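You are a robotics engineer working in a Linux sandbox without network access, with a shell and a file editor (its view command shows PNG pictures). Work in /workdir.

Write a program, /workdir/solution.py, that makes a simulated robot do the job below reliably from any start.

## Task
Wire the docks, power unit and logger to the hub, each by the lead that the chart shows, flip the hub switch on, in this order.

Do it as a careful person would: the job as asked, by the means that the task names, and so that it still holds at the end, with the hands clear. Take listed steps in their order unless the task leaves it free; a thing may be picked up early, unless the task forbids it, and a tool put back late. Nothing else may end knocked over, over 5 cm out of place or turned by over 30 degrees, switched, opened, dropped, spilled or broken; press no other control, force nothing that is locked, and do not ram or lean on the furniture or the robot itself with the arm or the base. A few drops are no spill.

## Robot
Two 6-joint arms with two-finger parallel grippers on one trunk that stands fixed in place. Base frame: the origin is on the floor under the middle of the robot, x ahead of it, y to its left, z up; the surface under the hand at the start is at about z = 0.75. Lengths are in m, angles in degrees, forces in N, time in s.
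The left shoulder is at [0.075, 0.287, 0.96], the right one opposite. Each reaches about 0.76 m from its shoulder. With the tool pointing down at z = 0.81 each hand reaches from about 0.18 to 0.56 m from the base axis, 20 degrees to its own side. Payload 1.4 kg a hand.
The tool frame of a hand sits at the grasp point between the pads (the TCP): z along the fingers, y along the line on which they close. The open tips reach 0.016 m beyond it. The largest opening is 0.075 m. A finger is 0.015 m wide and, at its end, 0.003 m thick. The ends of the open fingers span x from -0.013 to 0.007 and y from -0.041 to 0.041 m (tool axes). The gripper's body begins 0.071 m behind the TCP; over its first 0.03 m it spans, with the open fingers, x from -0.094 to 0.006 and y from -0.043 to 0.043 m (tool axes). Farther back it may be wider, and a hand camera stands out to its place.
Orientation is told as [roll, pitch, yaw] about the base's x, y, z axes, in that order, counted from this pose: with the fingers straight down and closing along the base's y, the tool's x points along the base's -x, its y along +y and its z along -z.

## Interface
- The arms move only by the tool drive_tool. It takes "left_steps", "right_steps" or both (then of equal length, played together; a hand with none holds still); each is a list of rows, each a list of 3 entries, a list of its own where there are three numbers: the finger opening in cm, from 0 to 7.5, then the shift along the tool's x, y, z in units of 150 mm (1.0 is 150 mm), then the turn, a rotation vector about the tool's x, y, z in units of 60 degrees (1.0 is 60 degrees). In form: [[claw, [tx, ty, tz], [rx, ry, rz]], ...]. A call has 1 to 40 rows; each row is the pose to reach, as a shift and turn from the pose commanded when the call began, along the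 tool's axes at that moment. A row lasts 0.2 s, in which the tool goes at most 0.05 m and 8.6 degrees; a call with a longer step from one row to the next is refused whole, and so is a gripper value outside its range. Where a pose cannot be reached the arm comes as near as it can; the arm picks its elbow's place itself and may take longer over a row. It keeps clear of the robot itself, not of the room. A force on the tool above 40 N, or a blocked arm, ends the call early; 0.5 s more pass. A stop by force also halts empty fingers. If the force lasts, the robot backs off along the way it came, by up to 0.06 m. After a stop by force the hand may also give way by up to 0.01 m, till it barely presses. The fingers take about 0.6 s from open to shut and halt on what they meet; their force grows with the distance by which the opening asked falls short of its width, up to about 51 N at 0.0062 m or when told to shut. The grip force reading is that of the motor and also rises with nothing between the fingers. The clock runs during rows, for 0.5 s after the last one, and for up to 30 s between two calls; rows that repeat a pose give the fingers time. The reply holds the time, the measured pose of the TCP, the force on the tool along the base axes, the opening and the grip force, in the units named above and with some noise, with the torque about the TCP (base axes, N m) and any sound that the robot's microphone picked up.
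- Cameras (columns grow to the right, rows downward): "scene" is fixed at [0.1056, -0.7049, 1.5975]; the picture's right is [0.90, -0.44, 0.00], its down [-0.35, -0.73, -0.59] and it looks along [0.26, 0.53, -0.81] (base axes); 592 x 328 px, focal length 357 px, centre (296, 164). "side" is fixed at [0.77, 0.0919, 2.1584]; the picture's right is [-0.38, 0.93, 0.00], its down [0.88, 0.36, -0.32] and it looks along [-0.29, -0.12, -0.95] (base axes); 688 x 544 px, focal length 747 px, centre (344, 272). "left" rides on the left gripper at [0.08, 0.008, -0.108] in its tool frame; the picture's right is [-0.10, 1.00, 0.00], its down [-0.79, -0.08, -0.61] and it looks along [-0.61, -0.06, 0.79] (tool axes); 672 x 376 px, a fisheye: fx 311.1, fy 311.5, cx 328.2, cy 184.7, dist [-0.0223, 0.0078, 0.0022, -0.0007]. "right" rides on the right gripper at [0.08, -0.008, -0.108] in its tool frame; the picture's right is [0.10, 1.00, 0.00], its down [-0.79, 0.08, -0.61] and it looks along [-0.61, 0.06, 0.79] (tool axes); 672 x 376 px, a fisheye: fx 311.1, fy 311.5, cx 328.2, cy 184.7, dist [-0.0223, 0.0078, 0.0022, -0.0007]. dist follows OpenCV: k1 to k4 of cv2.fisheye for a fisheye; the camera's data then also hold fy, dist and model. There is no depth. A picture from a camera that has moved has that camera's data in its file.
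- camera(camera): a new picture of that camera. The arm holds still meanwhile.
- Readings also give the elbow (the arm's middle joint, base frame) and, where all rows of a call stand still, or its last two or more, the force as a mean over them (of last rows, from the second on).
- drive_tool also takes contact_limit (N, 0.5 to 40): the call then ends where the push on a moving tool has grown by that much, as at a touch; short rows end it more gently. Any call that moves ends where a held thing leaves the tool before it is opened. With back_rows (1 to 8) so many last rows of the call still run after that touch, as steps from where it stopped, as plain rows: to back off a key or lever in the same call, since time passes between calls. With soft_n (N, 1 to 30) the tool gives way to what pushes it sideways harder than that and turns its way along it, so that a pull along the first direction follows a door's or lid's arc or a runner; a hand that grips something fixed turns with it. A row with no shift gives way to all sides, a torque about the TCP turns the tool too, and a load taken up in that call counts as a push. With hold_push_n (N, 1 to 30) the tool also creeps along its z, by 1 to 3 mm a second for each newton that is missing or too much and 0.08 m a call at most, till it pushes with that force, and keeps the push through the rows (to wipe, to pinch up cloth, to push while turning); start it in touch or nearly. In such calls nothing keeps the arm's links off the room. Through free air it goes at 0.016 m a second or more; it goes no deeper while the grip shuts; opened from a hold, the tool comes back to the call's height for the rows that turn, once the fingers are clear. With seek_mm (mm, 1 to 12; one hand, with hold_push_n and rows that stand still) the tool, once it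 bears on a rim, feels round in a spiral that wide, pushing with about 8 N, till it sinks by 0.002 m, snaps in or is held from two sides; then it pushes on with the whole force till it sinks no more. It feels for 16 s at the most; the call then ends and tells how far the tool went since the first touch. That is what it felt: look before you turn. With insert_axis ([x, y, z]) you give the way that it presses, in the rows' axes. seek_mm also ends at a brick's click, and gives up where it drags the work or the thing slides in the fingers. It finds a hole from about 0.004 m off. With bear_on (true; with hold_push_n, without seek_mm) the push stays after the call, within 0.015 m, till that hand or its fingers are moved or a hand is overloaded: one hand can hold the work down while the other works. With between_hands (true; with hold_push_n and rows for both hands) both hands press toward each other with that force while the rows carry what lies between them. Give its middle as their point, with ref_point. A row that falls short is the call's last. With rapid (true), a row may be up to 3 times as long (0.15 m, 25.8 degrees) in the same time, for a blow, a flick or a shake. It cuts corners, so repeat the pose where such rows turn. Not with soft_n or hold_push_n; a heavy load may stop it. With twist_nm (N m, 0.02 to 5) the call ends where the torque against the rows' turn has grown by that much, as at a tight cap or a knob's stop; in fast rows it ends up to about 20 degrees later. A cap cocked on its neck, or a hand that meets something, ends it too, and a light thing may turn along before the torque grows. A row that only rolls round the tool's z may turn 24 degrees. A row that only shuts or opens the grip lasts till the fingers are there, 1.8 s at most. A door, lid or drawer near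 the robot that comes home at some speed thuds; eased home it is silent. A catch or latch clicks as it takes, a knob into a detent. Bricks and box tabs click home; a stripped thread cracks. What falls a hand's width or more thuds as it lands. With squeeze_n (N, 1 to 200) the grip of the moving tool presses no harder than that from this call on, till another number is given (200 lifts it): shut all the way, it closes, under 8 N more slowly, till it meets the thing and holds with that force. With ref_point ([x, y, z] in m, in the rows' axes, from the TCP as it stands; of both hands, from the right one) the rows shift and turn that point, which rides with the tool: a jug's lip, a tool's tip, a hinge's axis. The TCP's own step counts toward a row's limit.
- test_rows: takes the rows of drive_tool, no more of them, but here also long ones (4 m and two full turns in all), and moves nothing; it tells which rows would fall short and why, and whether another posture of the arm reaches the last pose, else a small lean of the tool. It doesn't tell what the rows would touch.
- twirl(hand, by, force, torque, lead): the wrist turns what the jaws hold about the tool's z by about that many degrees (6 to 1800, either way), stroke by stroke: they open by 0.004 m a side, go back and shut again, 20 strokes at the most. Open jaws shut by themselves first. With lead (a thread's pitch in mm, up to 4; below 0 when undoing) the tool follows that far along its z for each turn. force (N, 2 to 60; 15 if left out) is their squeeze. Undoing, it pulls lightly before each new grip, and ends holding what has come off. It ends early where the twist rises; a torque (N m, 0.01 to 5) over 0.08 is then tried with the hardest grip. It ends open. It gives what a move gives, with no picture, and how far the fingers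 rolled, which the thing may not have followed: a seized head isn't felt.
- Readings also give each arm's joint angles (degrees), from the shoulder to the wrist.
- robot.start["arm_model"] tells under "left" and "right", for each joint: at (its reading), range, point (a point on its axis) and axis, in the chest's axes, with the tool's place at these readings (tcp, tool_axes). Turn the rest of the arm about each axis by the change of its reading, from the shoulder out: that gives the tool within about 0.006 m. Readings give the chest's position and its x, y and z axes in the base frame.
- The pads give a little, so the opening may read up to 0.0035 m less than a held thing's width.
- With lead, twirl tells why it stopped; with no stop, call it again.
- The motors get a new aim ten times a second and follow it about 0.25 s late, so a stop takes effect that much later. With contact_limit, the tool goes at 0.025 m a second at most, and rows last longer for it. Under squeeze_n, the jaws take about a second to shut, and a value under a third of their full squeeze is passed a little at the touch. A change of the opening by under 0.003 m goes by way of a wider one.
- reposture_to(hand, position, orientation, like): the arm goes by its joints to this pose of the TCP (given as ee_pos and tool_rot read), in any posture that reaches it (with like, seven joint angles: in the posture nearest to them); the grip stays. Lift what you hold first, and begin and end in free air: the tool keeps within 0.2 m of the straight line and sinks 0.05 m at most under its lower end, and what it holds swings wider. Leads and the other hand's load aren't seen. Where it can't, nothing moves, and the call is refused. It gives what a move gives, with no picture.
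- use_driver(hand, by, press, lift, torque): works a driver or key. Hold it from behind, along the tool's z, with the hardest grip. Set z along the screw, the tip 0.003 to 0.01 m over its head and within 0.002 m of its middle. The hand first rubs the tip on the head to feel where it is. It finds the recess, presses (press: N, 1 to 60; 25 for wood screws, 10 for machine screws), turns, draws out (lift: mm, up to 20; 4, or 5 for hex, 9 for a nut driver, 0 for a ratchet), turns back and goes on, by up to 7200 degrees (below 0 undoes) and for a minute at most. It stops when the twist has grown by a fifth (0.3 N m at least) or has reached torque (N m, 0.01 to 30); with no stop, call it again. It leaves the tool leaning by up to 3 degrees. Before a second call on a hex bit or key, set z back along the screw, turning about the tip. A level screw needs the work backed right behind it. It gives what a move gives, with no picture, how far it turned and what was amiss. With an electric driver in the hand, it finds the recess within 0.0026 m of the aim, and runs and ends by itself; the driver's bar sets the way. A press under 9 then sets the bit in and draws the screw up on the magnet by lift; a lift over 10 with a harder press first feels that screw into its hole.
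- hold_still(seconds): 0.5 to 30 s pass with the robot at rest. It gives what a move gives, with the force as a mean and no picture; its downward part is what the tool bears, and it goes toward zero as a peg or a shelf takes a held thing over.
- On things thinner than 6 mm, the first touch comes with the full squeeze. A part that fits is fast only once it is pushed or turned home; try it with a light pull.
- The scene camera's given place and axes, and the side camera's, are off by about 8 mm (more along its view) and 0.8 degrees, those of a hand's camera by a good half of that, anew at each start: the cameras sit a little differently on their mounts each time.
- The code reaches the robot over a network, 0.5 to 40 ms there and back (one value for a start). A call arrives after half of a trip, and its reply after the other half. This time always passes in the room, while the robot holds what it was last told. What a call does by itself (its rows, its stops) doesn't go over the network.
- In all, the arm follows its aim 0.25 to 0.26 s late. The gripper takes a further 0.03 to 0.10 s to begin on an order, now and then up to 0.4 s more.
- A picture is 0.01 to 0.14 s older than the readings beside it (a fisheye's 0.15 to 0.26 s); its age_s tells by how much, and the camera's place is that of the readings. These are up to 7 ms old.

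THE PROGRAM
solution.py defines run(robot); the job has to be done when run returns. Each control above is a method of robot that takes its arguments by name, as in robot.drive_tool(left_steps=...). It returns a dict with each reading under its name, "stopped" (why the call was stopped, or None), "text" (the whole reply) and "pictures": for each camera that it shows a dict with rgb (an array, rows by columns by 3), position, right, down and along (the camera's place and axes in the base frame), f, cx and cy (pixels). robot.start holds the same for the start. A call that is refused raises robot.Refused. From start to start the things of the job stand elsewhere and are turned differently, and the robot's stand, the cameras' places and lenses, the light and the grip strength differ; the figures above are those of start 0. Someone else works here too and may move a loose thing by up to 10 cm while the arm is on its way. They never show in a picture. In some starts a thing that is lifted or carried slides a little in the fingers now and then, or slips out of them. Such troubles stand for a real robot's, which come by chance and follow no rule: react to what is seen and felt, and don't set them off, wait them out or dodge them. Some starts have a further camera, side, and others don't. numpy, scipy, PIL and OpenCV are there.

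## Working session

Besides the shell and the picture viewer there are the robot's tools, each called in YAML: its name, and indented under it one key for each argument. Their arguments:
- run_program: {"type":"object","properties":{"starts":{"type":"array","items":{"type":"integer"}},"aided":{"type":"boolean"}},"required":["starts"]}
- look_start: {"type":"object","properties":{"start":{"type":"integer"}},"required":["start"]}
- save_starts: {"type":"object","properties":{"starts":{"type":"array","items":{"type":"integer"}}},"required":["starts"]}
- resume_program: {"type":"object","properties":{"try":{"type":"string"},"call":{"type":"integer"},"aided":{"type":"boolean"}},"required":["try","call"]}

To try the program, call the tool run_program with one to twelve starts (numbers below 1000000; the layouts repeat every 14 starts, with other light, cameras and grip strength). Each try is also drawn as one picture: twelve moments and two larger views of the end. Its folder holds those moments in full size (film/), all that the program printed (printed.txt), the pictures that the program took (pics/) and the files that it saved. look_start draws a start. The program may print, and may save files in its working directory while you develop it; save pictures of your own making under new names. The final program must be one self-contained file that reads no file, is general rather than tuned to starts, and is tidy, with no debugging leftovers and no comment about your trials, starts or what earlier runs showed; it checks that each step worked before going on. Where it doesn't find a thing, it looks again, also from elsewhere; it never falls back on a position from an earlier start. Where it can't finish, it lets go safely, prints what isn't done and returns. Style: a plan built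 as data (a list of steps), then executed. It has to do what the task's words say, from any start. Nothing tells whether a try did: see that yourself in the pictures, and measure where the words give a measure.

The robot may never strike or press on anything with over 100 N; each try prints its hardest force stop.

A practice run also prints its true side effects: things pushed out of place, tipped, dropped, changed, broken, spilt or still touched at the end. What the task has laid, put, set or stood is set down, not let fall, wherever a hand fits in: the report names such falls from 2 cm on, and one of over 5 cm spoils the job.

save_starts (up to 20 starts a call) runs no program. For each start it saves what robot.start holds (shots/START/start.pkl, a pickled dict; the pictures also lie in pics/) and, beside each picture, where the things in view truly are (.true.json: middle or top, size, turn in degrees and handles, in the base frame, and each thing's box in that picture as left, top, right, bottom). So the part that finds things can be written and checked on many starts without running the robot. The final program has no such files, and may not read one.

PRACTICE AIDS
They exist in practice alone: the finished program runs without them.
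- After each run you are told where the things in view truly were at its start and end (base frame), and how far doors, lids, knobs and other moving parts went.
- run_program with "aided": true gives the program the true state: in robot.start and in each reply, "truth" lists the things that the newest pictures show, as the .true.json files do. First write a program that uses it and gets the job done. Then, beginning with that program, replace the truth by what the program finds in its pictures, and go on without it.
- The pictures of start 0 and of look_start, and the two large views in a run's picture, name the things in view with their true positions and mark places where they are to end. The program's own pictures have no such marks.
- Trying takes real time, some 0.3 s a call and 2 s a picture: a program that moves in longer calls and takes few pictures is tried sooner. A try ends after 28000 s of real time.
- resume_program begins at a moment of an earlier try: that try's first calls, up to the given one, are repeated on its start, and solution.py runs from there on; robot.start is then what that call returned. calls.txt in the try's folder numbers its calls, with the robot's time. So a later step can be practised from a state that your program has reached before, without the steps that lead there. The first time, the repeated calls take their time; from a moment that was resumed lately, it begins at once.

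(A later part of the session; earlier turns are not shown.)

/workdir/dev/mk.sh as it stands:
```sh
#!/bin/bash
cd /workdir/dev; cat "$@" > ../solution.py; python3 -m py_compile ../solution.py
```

```bash
cd /workdir; ls; ls src dev; wc -l src/*; cat src/mk.sh; cat src/a_geom.py src/b_picture.py
```

```text
__pycache__
dev
old
pics
runs
shots
solution.py
src
start0
view
dev:
_all.py
base.py
e1.py
e2.py
e3.py
fit.py
geo.pkl
geo2.pkl
geo3.pkl
geo4.pkl
kin.py
lib.py
mask_left.npy
mask_right.npy
mk.sh
mont.py
ortho.py
orthos.pkl
state0.pkl
state1.pkl
state2.pkl
state3.pkl
state4.pkl
t1.py
t10.py
t2.py
t3.py
t4.py
t5.py
t6.py
t7.py
t8.py
t9.py
tips.pkl
u1.py
u2.py
u3.py
u4.py
u5.py
u6.py
u7.py
u8.py
u9.py
v1.py
v10.py
v2.py
v3.py
v4.py
v5.py
v6.py
v7.py
v8.py
v9.py
x1.py
x2.py
xc.py

src:
a_geom.py
b_picture.py
c_bench.py
d_plug.py
dbg.py
e_arm.py
f_plan.py
mk.sh
  184 src/a_geom.py
  118 src/b_picture.py
  128 src/c_bench.py
  145 src/d_plug.py
   26 src/dbg.py
  423 src/e_arm.py
  244 src/f_plan.py
    2 src/mk.sh
 1270 total
#!/bin/bash
cd /workdir/src; cat [a-z]_*.py "$@" > ../solution.py; python3 -m py_compile ../solution.py
from functools import lru_cache

import cv2
import numpy as np
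from scipy.ndimage import maximum_filter, uniform_filter
from scipy.spatial import ConvexHull
from scipy.spatial.transform import Rotation

X, Y, Z = np.eye(3)
HANDS = ("left", "right")
SIDE = {"left": 1, "right": -1}
OTHER = {"left": "right", "right": "left"}
RANDOM = np.random.default_rng(0)


class Trouble(Exception):
    """A step did not work."""


# ---------------------------------------------------------------- geometry

def norm(v):
    return np.sqrt(np.einsum("...i,...i", v, v))


def dot(a, b):
    return np.einsum("...i,...i", a, b)


def unit(v):
    v = np.asarray(v, float)
    return v / np.maximum(norm(v), 1e-12)[..., None]


def spin(vector):
    """The rotation matrix of one rotation vector, or of many."""
    vector = np.asarray(vector, float)
    if vector.ndim == 1:
        return cv2.Rodrigues(vector)[0]
    return Rotation.from_rotvec(vector.reshape(-1, 3)).as_matrix().reshape(vector.shape + (3,))


def about(axis, degrees):
    return spin(np.radians(degrees)[..., None] * axis)


def rotvec(matrix):
    return Rotation.from_matrix(matrix).as_rotvec()


def degrees_between(a, b):
    return np.degrees(np.arccos(np.clip(dot(unit(a), unit(b)), -1, 1)))


class Pose:
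    """A rigid placement, or a list of them: origin p, and the axes as the columns of R."""

    def __init__(self, p=(0, 0, 0), R=np.eye(3)):
        p, R = np.asarray(p, float), np.asarray(R, float)
        shape = np.broadcast_shapes(p.shape[:-1], R.shape[:-2])
        self.p, self.R = np.broadcast_to(p, shape + (3,)), np.broadcast_to(R, shape + (3, 3))
        self.x, self.y, self.z = (self.R[..., k] for k in range(3))

    @staticmethod
    def from_axes(p, x, z):
        z = unit(z)
        x = unit(x - dot(x, z)[..., None] * z)
        return Pose(p, np.stack([x, np.cross(z, x), z], -1))

    @staticmethod
    def join(poses):
        return Pose(np.concatenate([a.p.reshape(-1, 3) for a in poses]),
                    np.concatenate([a.R.reshape(-1, 3, 3) for a in poses]))

    def __getitem__(self, index):
        return Pose(self.p[index], self.R[index])

    def __len__(self):
        return len(self.p)

    def __matmul__(self, other):
        if isinstance(other, Pose):
            return Pose(self.p + (self.R @ other.p[..., None])[..., 0], self.R @ other.R)
        other = np.asarray(other, float)
        return other @ self.R.swapaxes(-1, -2) + (self.p if other.ndim == 1 else self.p[..., None, :])

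    def inv(self):
        back = self.R.swapaxes(-1, -2)
        return Pose(-(back @ self.p[..., None])[..., 0], back)

    def shifted(self, offset):
        return Pose(self.p + offset, self.R)

    def backed(self, distance):
        return self.shifted(-np.asarray(distance)[..., None] * self.z)

    def turned(self, turn, point):
        """Turned about one of its own points; the turn is in the outer axes."""
        return Pose(self @ point - turn @ self.R @ point, turn @ self.R)

    def angle_to(self, other):
        return np.degrees(np.arccos(np.clip(((self.R * other.R).sum((-1, -2)) - 1) / 2, -1, 1)))

    def nudged(self, twist):
        return Pose(self.p + twist[..., :3], spin(twist[..., 3:]) @ self.R)

    def minus(self, other):
        return np.concatenate([self.p - other.p, rotvec(self.R @ other.R.swapaxes(-1, -2))], -1)


def anneal(score, doubt, rounds=12, count=300, first=None):
    """The vector near zero, by the covariance doubt, with the best score; and that score.

    score takes many vectors, and how far the search has come, from 0 to 1.
    """
    prior, spread = np.linalg.inv(doubt), doubt
    middle = top = np.zeros(len(doubt))
    for k in range(rounds):
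        tries = RANDOM.multivariate_normal(middle, spread, count if k else first or count, check_valid="ignore")
        tries[:2] = middle, top
        scores = score(tries, k / (rounds - 1)) - 0.5 * dot(tries @ prior, tries)
        best = tries[np.argsort(-scores)[:count // 7]]
        top = best[0]
        best = best[np.sort(np.argsort(dot((best - top) @ prior, best - top))[:count // 10])]
        weights = np.linspace(1, 0.1, len(best))
        middle = weights @ best / weights.sum()
        spread = 0.2 * spread * (k > 0 or not first) + (weights * (best - top).T) @ (best - top) / weights.sum()
    return top, float(scores.max())


DOWN = np.diag([-1.0, 1.0, -1.0])


def tool_axes(yaw, lean):
    """Fingers down, then leaned to point toward the heading yaw."""
    return about(Z, yaw) @ about(Y, -lean) @ DOWN


def box_corners(low, high):
    return np.array([[x, y, z] for x in (low[0], high[0]) for y in (low[1], high[1])
                     for z in (low[2], high[2])], float)


class Solid:
    """A convex body: its faces as planes, and points along its edges."""

    def __init__(self, corners, spacing=0.02):
        hull = ConvexHull(corners)
        self.planes = np.unique(hull.equations.round(6), axis=0)
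        ends = {tuple(sorted(face[[k, k - 1]])) for face in hull.simplices for k in range(3)}
        runs = [np.linspace(a, b, int(norm(a - b) / spacing) + 2) for a, b in hull.points[list(ends)]]
        self.points = np.unique(np.concatenate(runs).round(5), axis=0)

    def distance(self, points):
        return (points @ self.planes[:, :3].T + self.planes[:, 3]).max(-1)

    def hit(self, origin, rays, margin=0.0):
        """How far each ray runs before it enters the body."""
        slope = rays @ self.planes[:, :3].T.astype(rays.dtype) + 1e-9
        reach = (margin - self.planes[:, :3] @ origin - self.planes[:, 3]).astype(rays.dtype) / slope
        enter, leave = np.where(slope < 0, reach, -9).max(-1), np.where(slope > 0, reach, 9).min(-1)
        return np.where((leave > enter) & (enter > 0), enter, 9)


@lru_cache(None)
def box_solid(*box):
    return Solid(box_corners(box[:3], box[3:]))


def box_distance(points, boxes):
    """From each point to the nearest of these upright boxes, each given by two corners."""
    nearest = np.full(points.shape[:-1], 9.0)
    for box in boxes:
        out = np.maximum(box[:3] - points, points - box[3:])
        nearest = np.minimum(nearest, norm(np.maximum(out, 0)) + np.minimum(out.max(-1), 0))
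    return nearest


def ball_distance(points, middles, radii):
    """From each point to the nearest of these balls."""
    squares = dot(points, points)[..., None] - 2 * points @ middles.swapaxes(-1, -2) + dot(middles, middles)[..., None, :]
    return (np.sqrt(np.maximum(squares, 0)) - radii).min(-1)


# ---------------------------------------------------------------- pictures

PAINT = {"table": (125, 125, 118), "red": (150, 30, 30), "yellow": (180, 140, 25), "green": (25, 100, 45),
         "blue": (30, 60, 150), "white": (170, 170, 165), "black": (44, 46, 54)}


def hues(log_rgb):
    """Red against green, yellow against blue, and lightness."""
    r, g, b = np.moveaxis(log_rgb, -1, 0)
    return np.stack([r - g, (r + g) / 2 - b, 0.2 * (r + g + b)], -1).astype(np.float32)


TINT = {name: hues(np.log(np.array(rgb) + 12.0) - np.log(np.array(PAINT["table"]) + 12.0))
        for name, rgb in PAINT.items()}


class Picture:
    """A picture with its lens; pose is the camera's place in the frame worked in."""

    def __init__(self, data):
        self.rgb = np.asarray(data["rgb"])
        axes = np.column_stack([data["right"], data["down"], data["along"]])
        self.given = self.pose = Pose(data["position"], Rotation.from_matrix(axes).as_matrix())
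        self.focal = np.array([data["f"], data.get("fy", data["f"])], float)
        self.centre = np.array([data["cx"], data["cy"]], float)
        self.dist = data.get("dist")
        self.log = cv2.GaussianBlur(np.log(self.rgb.astype(np.float32) + 12), (0, 0), 0.7)
        height, width = self.rgb.shape[:2]
        grid = np.stack(np.meshgrid(np.arange(0, width, 2), np.arange(0, height, 2)), -1)
        self.rays = (self.ray(grid) @ self.pose.R).astype(np.float32)
        inside = ((grid > 2) & (grid < [width - 4, height - 4])).all(-1) & (self.rays[..., 2] > 0.53)
        self.depth = np.where(inside, 9, 0).astype(np.float32)
        self.behind = {colour: ~inside for colour in PAINT}
        self.likeness = lru_cache(None)(self.colour_likeness)
        self.tool = None

    def bend(self, angle):
        a2, k = angle * angle, self.dist
        return 1 + a2 * (k[0] + a2 * (k[1] + a2 * (k[2] + a2 * k[3])))

    def project(self, points, pose=None):
        pose = self.pose if pose is None else pose
        d = (np.asarray(points) - pose.p) @ pose.R
        if self.dist is None:
            return self.centre + self.focal * d[..., :2] / np.maximum(d[..., 2:], 1e-3)
        radius = np.maximum(norm(d[..., :2]), 1e-9)
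        angle = np.arctan2(radius, d[..., 2])
        scale = angle * self.bend(np.minimum(angle, 1.4)) / radius
        return self.centre + self.focal * d[..., :2] * scale[..., None]

    def ray(self, pixels):
        m = (np.asarray(pixels, float) - self.centre) / self.focal
        if self.dist is None:
            return unit(np.concatenate([m, np.ones_like(m[..., :1])], -1)) @ self.pose.R.T
        bent = angle = np.maximum(norm(m), 1e-9)[..., None]
        for _ in range(4):
            angle = bent / self.bend(angle)
        return np.concatenate([m / bent * np.sin(angle), np.cos(angle)], -1) @ self.pose.R.T

    def sample(self, pixels, image=None):
        image = self.log if image is None else image
        flat = pixels.reshape(-1, 2).astype(np.float32)
        grid = np.pad(flat, ((0, 256 - len(flat) % 256), (0, 0))).reshape(-1, 256, 2)
        out = cv2.remap(image, grid, None, cv2.INTER_LINEAR, borderMode=cv2.BORDER_REPLICATE)
        return out.reshape((-1,) + image.shape[2:])[:len(flat)].reshape(pixels.shape[:-1] + image.shape[2:])

    def sees(self, pixels, distance=5.0):
        """Whether the view through these pixels is free for that distance."""
        column, row = np.moveaxis(np.rint(pixels / 2).astype(int), -1, 0)
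        return self.depth[row.clip(0, len(self.depth) - 1), column.clip(0, self.depth.shape[1] - 1)] > distance

    def cover(self, solid, place, colours, margin=0.0):
        """Notes that a solid of these colours stands in the view."""
        camera = place.inv() @ self.pose
        pixels = self.project(solid.points, camera)
        low = np.clip(pixels.min(0) / 2 - 12, 0, 9999).astype(int)
        high = np.clip(pixels.max(0) / 2 + 12, 0, 9999).astype(int)
        window = np.s_[low[1]:high[1], low[0]:high[0]]
        depth = solid.hit(camera.p, self.rays[window] @ camera.R.T.astype(np.float32), margin)
        self.depth[window] = np.minimum(self.depth[window], depth)
        for colour in colours:
            self.behind[colour][window] |= depth < 9

    def colour_likeness(self, colour):
        """For each pixel, from 0 to 1: how much it looks like a lead of this colour."""
        tones = hues(self.log)
        rays = self.rays @ self.pose.R.T
        spot = self.pose.p + rays * self.pose.p[2] / np.maximum(-rays[..., 2:], 1e-3)
        free = self.depth > 5
        table = free & (np.abs(spot[..., 0]) < 0.25) & (np.abs(spot[..., 1]) < 0.5)
        level = np.median(tones[::2, ::2][table if table.sum() > 500 else self.depth > 0], 0)
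        plain = np.where(free, tones[::2, ::2, 2], level[2])[::2, ::2]
        plain = cv2.medianBlur(np.clip(128 + 150 * (plain - level[2]), 0, 255).astype(np.uint8), 23)
        light = tones[..., 2] - level[2] - (cv2.resize(plain, tones.shape[1::-1]) - 128.0) / 150
        chroma = tones[..., :2] - level[:2]
        if colour == "black":
            like = -light / 0.3 - 0.4 - 3 * np.maximum(norm(chroma) - 0.25, 0)
        elif colour == "white":
            like = light / 0.12 - 0.1 - 5 * np.maximum(norm(chroma) - 0.15, 0)
        else:
            tint = TINT[colour][:2] / norm(TINT[colour][:2]) ** 2
            like = 2 * chroma @ tint - 2.5 * np.abs(chroma @ [tint[1], -tint[0]]) - 0.15
        return np.clip(like, 0, 1).astype(np.float32)

    def edge_offsets(self, pixels, normals, reach):
        """How far along its normal each run of pixels lies from an edge, and how clear that is."""
        steps = np.arange(-reach - 1, reach + 1.1, 0.5)
        profile = self.sample(pixels[:, None] + steps[:, None, None] * normals[:, None, None]).mean(2)
        slope, steps = norm(profile[:, 2:] - profile[:, :-2]), steps[1:-1]
        peaks = np.zeros_like(slope)
        peaks[:, 1:-1] = slope[:, 1:-1] * (slope[:, 1:-1] >= np.maximum(slope[:, 2:], slope[:, :-2]))
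        best = (np.minimum(peaks, 0.3) * np.exp(-(steps / reach) ** 2)).argmax(1).clip(1, len(steps) - 2)
        rows = np.arange(len(best))
        before, top, after = (slope[rows, best + k] for k in (-1, 0, 1))
        between = np.clip(0.5 * (before - after) / np.minimum(before - 2 * top + after, -1e-6), -1, 1)
        return steps[best] + 0.5 * between, peaks[rows, best]
```

```bash
cd /workdir; cat src/c_bench.py src/d_plug.py
```

```text
# ---------------------------------------------------------------- the devices
# The bench frame lies on the table under the middle of the hub's row of sockets, with x
# toward the docks. The devices are screwed down in one set; where it stands is found by sight.

WORK_AREA = np.array([0.46, -0.07, 0.75])  # in the base frame: the search for the bench begins here
BEVEL = 0.0015
DOCK_Y = {"red": 0.15, "yellow": 0.05, "green": -0.05, "blue": -0.15}
UNIT_Y = {"power unit": 0.2755, "logger": -0.2755}
PORT_Y = {"POWER": 0.085, "1": 0.051, "2": 0.017, "3": -0.017, "4": -0.051, "DATA": -0.085}
HUB_TOP, DEVICE_TOP = 0.0267, 0.0255
HOUSINGS = np.array([[-0.0375, -0.1297, 0, 0.0239, 0.1297, HUB_TOP]]
                    + [[0.0554, y - 0.037, 0, 0.0935, y + 0.037, DEVICE_TOP] for y in DOCK_Y.values()]
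                    + [[-0.0033, y - 0.038, 0, 0.1054, y + 0.038, DEVICE_TOP] for y in UNIT_Y.values()])
MICE = np.array([[0.097, y - 0.037, 0, 0.212, y + 0.037, 0.045] for y in DOCK_Y.values()])
SOCKETS = {**{name: np.array([0, y, HUB_TOP]) for name, y in PORT_Y.items()},
           **{name + " dock": np.array([0.0755, y, DEVICE_TOP]) for name, y in DOCK_Y.items()},
           **{name: np.array([0.0225, y, DEVICE_TOP]) for name, y in UNIT_Y.items()}}
HOUSING_PAINT = ["black", *DOCK_Y, "white", "white"]
KNOB = np.array([-0.018, -0.122, 0, 0.012, -0.108, 0.041])
CHART = np.array([0.21, -0.22, 0, 0.4, 0.22, 0.3])
SHADE = np.array([-0.042, -0.135, 0, 0.06, 0.135, 0.001]), np.array([0.03, -0.19, 0, 0.21, 0.19, 0.001])
FIXTURES = np.vstack([HOUSINGS, MICE, KNOB, CHART, *SHADE])
FIXTURE_PAINT = ([[paint] for paint in HOUSING_PAINT] + [[paint, "white", "black"] for paint in DOCK_Y]
                 + [["red", "yellow"], list(PAINT), ["black"], ["black"]])


def housing_edges():
    """Short pieces of the housings' edges: middle, half length, both faces' normals, weight."""
    pieces = []

    def add(start, end, first, second, weight):
        start, end = (np.array(p) - BEVEL * (first + second) for p in (start, end))
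        trim = 0.004 * unit(end - start)
        start, end = start + trim, end - trim
        count = max(1, round(norm(end - start) / 0.018))
        for k in range(count):
            step = (end - start) / count
            pieces.append([*(start + step * (k + 0.5)), *step / 2, *first, *second, weight])

    for (x0, y0, _, x1, y1, top), paint in zip(HOUSINGS, HOUSING_PAINT):
        add((x0, y0, 0), (x0, y1, 0), -Z, -X, 0.3)
        for x, ahead in ((x0, -X), (x1, X)):
            add((x, y0, top), (x, y1, top), Z, ahead, 1)
        for y, aside in ((y0, -Y), (y1, Y)):
            add((x0, y, top), (x1, y, top), Z, aside, 1)
            add((x0, y, 0), (x0, y, top), aside, -X, 1)
            if paint not in DOCK_Y:
                add((x1, y, 0), (x1, y, top), aside, X, 1)
    return np.array(pieces)


EDGES = housing_edges()


def hidden(points, eye):
    """Which points the devices hide from the eye."""
    boxes = np.vstack([HOUSINGS, MICE])
    ray = (eye - points)[:, None] + 1e-9
    a, b = (boxes[:, :3] + 0.002 - points[:, None]) / ray, (boxes[:, 3:] - 0.002 - points[:, None]) / ray
    enter, leave = np.minimum(a, b).max(-1), np.maximum(a, b).min(-1)
    return ((leave > enter) & (leave > 0)).any(1)


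def visible_edges(picture):
    middle, half, first, second = np.split(EDGES[:, :12], 4, 1)
    view = unit(picture.pose.p - middle)
    facing = np.column_stack([(view * first).sum(1), (view * second).sum(1)])
    crease = facing.min(1) > 0
    out = unit(np.cross(half, view))
    out *= np.sign((out * (first + second)).sum(1))[:, None]
    out[crease] = unit(first + second)[crease]
    points = middle + BEVEL * out
    runs = picture.project(points[:, None] + half[:, None] * np.linspace(-0.8, 0.8, 7)[:, None])
    along = runs[:, -1] - runs[:, 0]
    keep = ((facing.max(1) > 0) & (np.abs(facing).min(1) > 0.12) & ~hidden(points, picture.pose.p)
            & (norm(along) > 3) & picture.sees(runs, norm(points - picture.pose.p)[:, None]).all(1))
    weight = EDGES[:, 12] * np.where(crease, 0.6, 1)
    return points[keep], runs[keep], unit(along[keep] @ [[0, 1], [-1, 0]]), weight[keep]


def fit_camera(picture, guess, doubt, reaches):
    """Moves the camera until the housings' edges fall on the picture's.

    guess and doubt are its pose and covariance beforehand. Returns how many pieces agree, what
    share of those in view they are, and the information matrix of what was seen.
    """
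    prior = np.linalg.inv(doubt)
    for reach in reaches:
        points, runs, normals, weight = visible_edges(picture)
        if len(points) < 8:
            return 0, 0.0, np.zeros((6, 6))
        offsets, strength = picture.edge_offsets(runs, normals, reach)
        found = runs[:, 3] + normals * offsets[:, None]
        weight = weight * np.minimum(strength / 0.12, 1) * (strength > 0.04)

        def misfit(pose):
            return ((picture.project(points, pose) - found) * normals).sum(1)

        for scale in np.array([0.6, 0.6, 0.3, 0.3]) * reach:
            miss = misfit(picture.pose)
            moved = picture.pose.nudged(1e-5 * np.eye(6)).inv() @ points
            slope = (dot(picture.project(moved, Pose()) - found, normals) - miss).T / 1e-5
            w = weight / (scale * (1 + (miss / scale) ** 2)) ** 2
            information = slope.T @ (slope * w[:, None])
            pull = slope.T @ (w * miss) + prior @ picture.pose.minus(guess)
            picture.pose = picture.pose.nudged(-np.linalg.solve(information + prior, pull))
    agree = int(((np.abs(misfit(picture.pose)) < 0.8) & (weight > 0)).sum())
    return agree, agree / len(points), information


def match_bench(picture, doubt):
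    """Moves the camera until the housings' tops fall on their colours; returns how well they do."""
    shares = np.array([[a, b, 1] for a in (0.1, 0.5, 0.9) for b in np.linspace(0.05, 0.95, 6)])
    points = (HOUSINGS[:, None, :3] + shares * (HOUSINGS[:, None, 3:] - HOUSINGS[:, None, :3])).reshape(-1, 3)
    tints = np.repeat([TINT[paint] for paint in HOUSING_PAINT], len(shares), 0)
    tones = hues(picture.log)
    tones -= np.median(tones[::2, ::2][picture.depth > 5], 0)

    def score(twists, _):
        pixels = picture.project(picture.pose.nudged(twists).inv() @ points, Pose())
        match = np.minimum(dot(picture.sample(pixels, tones), tints) / dot(tints, tints), 0.8) - 0.3
        return 3 * (match * picture.sees(pixels)).sum(-1)

    twist, best = anneal(score, doubt, 14, first=20000)
    picture.pose = picture.pose.nudged(twist)
    return best


# ---------------------------------------------------------------- the plugs
# A plug's frame lies in the face of its body from which the metal end stands out. z points
# to the tip, x along the wide side.

BODY = 0.025
MIDDLE = np.array([0, 0, -BODY / 2])
CORD_END = np.array([0, 0, -0.035])
CORD = 0.29


def prism_edges(width, thickness, bevel, z0, z1, taper=1.0):
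    """The edges of a bevelled bar: both ends, and the normals of the faces on the left and right."""
    x, y = width / 2, thickness / 2
    ring = np.array([[x, y - bevel, 0], [x - bevel, y, 0], [bevel - x, y, 0], [-x, y - bevel, 0]])
    ring, after = np.vstack([ring, -ring]), np.roll(np.arange(8), -1)
    low, high = taper * ring + z0 * Z, ring + z1 * Z
    faces, caps = unit(np.cross(low[after] - low, high - low)), np.tile(Z, (8, 1))
    return np.concatenate([np.stack(edges, 1) for edges in ((low[after], high[after], faces, faces[after]),
                                                            (high, high[after], caps, faces),
                                                            (low, low[after], faces, -caps))])


class Plug:
    """A kind of plug: width, thickness and bevel of its body and its metal end, and that end's length."""

    def __init__(self, name, body, metal, length):
        self.name, self.size, self.tip, self.round = name, np.array(body[:2]), length * Z, body[0] == body[1]
        parts = [prism_edges(*body, -BODY, 0), prism_edges(0.007, 0.007, 0.002, CORD_END[2], -BODY, 0.65),
                 prism_edges(*metal, 0, length)]
        self.edges, self.part = np.concatenate(parts), np.repeat([0, 1, 2], 24)
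        self.corners, self.ends = np.unique(self.edges[:, :2].reshape(-1, 3).round(6), axis=0, return_inverse=True)
        self.crease = (np.abs(self.edges[:, 2:, 1]).max(1) > 0.9) & (self.part == 0) & (not self.round)
        self.solids = [Solid(part[:, :2].reshape(-1, 3)) for part in parts]


USB_A = Plug("USB-A", (0.0158, 0.0086, 0.0007), (0.012, 0.0045, 0.0003), 0.0095)
USB_C = Plug("USB-C", (0.0127, 0.008, 0.0006), (0.0085, 0.0028, 0.0008), 0.007)
USB_B = Plug("USB-B", (0.0147, 0.012, 0.0008), (0.012, 0.008, 0.0003), 0.012)
BARREL = Plug("barrel", (0.0107, 0.0107, 0.0031), (0.0053, 0.0053, 0.0015), 0.010)


class View:
    """A picture made ready to judge poses of a plug near a place, in the frame that origin is the pose of."""

    def __init__(self, picture, colour, place, origin=Pose(), slack=0.0007):
        self.picture, self.camera = picture, origin.inv() @ picture.pose
        self.distance = norm(place - self.camera.p)
        scale = picture.focal[0] / self.distance
        self.slack = slack * scale
        behind, covered = (cv2.resize(mask.astype(np.uint8), picture.log.shape[1::-1], interpolation=cv2.INTER_NEAREST) > 0
                           for mask in (picture.behind[colour], picture.depth < self.distance + 0.01))
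        like = picture.likeness(colour) - 0.5
        block = np.ones((int(0.012 * scale) * 2 + 3,) * 2, np.uint8)
        behind |= cv2.morphologyEx((like > -0.2).astype(np.uint8), cv2.MORPH_OPEN, block) > 0
        self.like = like * ~np.where(like > 0, behind, covered)
        self.weight = 0.1 if colour == "white" else 0.2
        self.sums = (np.cumsum(self.like, 1) - self.like / 2).astype(np.float32)
        self.layers = np.dstack([picture.log, ~covered]).astype(np.float32)

    def evidence(self, plug, poses, shifts=0.0, blur=1.0):
        """For each pose: the lead's colour in the outline, the outline's area, sharp edges, and all edges in view."""
        seen = self.camera.inv() @ poses
        eye = seen.inv().p
        corners = (self.picture.project(seen @ plug.corners, Pose()) + shifts).astype(np.float32)
        left, right = (eye @ plug.edges[:, k].T > dot(plug.edges[:, 0], plug.edges[:, k]) for k in (2, 3))
        pose, edge = np.nonzero(((left != right) | left & plug.crease) & (seen.p[:, 2:] > 0.08))
        start = corners[pose, plug.ends[2 * edge]]
        run, outline = corners[pose, plug.ends[2 * edge + 1]] - start, right[pose, edge] * 1.0 - left[pose, edge]
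        pixels = start[:, None] + run[:, None] * np.linspace(0.1, 0.9, 5, dtype=np.float32)[:, None]
        rise = outline * (plug.part[edge] < 2) * run[:, 1]
        aside = (blur * unit(run)[:, None, ::-1] * [1, -1]).astype(np.float32)
        one, two = (self.picture.sample(pixels + s * aside, self.layers) for s in (1, -1))
        free = one[..., 3] * two[..., 3]
        contrast = norm(np.einsum("nkc,nk->nc", (one - two)[..., :3], free)) / (free.sum(1) + 0.1)
        shown = np.where(outline != 0, 1, 0.4) * ((plug.part[edge] < 2) | (eye[pose, 2] > -0.5 * self.distance))
        length = shown * norm(run) * free.mean(1)
        return [np.bincount(pose, amount, len(poses)) for amount in (
            rise * self.picture.sample(pixels, self.sums).mean(1), rise * pixels[:, 2, 0],
            length * contrast / (contrast + 0.2 * blur), length)]

    def score(self, plug, poses, shifts=0.0, blur=1.0):
        colour, _, sharp, length = self.evidence(plug, poses, shifts, blur)
        return self.weight * colour + 0.6 * (sharp - 0.3 * length)

    def agreement(self, plug, pose):
        """How well the colour fills the outline, from -1 to 1, and how sharp the edges are, from 0 to 1."""
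        shifts = 0.5 * np.stack(np.meshgrid(range(-4, 5), range(-4, 5)), -1).reshape(-1, 1, 2)
        poses = pose.shifted(np.zeros((len(shifts), 3)))
        best = self.score(plug, poses, shifts).argmax()
        colour, area, sharp, length = (amount[best] for amount in self.evidence(plug, poses, shifts))
        return 2 * colour / max(area, 1), sharp / max(length, 30)


def fit_plug(plug, views, guess, spread, extra=lambda poses: 0, rounds=14, count=250):
    """The plug's pose near the guess, and its score.

    spread is the doubt of the body's middle along the plug's axes, and about them in degrees.
    """
    def poses(v):
        turn = spin(v[..., 3:6])
        return guess @ Pose(v[..., :3] + MIDDLE - turn @ MIDDLE, turn)

    def score(v, progress):
        tried = poses(v)
        return extra(tried) + sum(view.score(plug, tried, v[:, None, 6 + 2 * k:8 + 2 * k], max(1, 2.5 - 2.5 * progress))
                                  for k, view in enumerate(views))

    spread = np.concatenate([spread[:3], np.radians(spread[3:]), np.repeat([view.slack for view in views], 2)])
    best, points = anneal(score, np.diag(spread ** 2), rounds, count, 3 * count)
    return poses(best), points


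def resting(plug):
    """A score for lying on the table, most likely flat."""
    def score(poses):
        low = (poses @ plug.corners)[..., 2].min(-1)
        tipped = np.hypot(poses.z[:, 2], poses.x[:, 2] * (not plug.round))
        return 8 * np.exp(-(tipped / 0.1) ** 2 - (low / 0.002) ** 2) - (np.minimum(low, 0) / 0.001) ** 2 - 2 * np.tanh(low / 0.01)
    return score


def search_plugs(plug, colour, pictures, allowed):
    """Plugs of this colour in pictures from above, the likeliest first, each as score and pose."""
    yaws, heights = np.meshgrid(np.arange(0, 360, 20), [plug.size[1] / 2, 0.016, 0.032, 0.05, 0.075, 0.105])
    turns = about(Z, yaws.ravel()) @ about(X, np.where(heights.ravel() > 0.01, 112, 90))
    views = [View(picture, colour, picture.pose.p * [1, 1, 0.1], slack=0.0012) for picture in pictures]
    seeds = []
    for view, picture in zip(views, pictures):
        blobs = uniform_filter(np.maximum(view.like, 0), 7) - uniform_filter(picture.likeness(colour), 25) / 2
        rows, columns = np.nonzero((blobs == maximum_filter(blobs, 15)) & (blobs > 0.03))
        rays = picture.ray(np.column_stack([columns, rows])[np.argsort(-blobs[rows, columns])])
        spots = picture.pose.p + rays[:, None] * ((picture.pose.p[2] - heights.ravel()) / np.maximum(-rays[:, 2:], 0.01))[..., None]
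        for spot in spots[allowed(spots).any(1)][:12]:
            poses = Pose(spot - turns @ MIDDLE, turns)[allowed(spot)]
            scores = resting(plug)(poses) + sum(view.score(plug, poses, blur=2) for view in views)
            seeds.append((scores.max(), poses[scores.argmax()]))
    found = []
    for _, seed in sorted(seeds, key=lambda s: -s[0]):
        if len(found) < 4 and all(norm(seed @ MIDDLE - pose @ MIDDLE) > 0.015 for _, pose in found):
            fits = [fit_plug(plug, views, start, [0.003, 0.004, 0.003, 12, 12, 20], resting(plug), 9, 150)[::-1]
                    for start in (seed, seed @ Pose(2 * MIDDLE, about(Y, 180)))]
            found.append(max(fits, key=lambda fit: fit[0]))
    return sorted(found, key=lambda fit: -fit[0])
```

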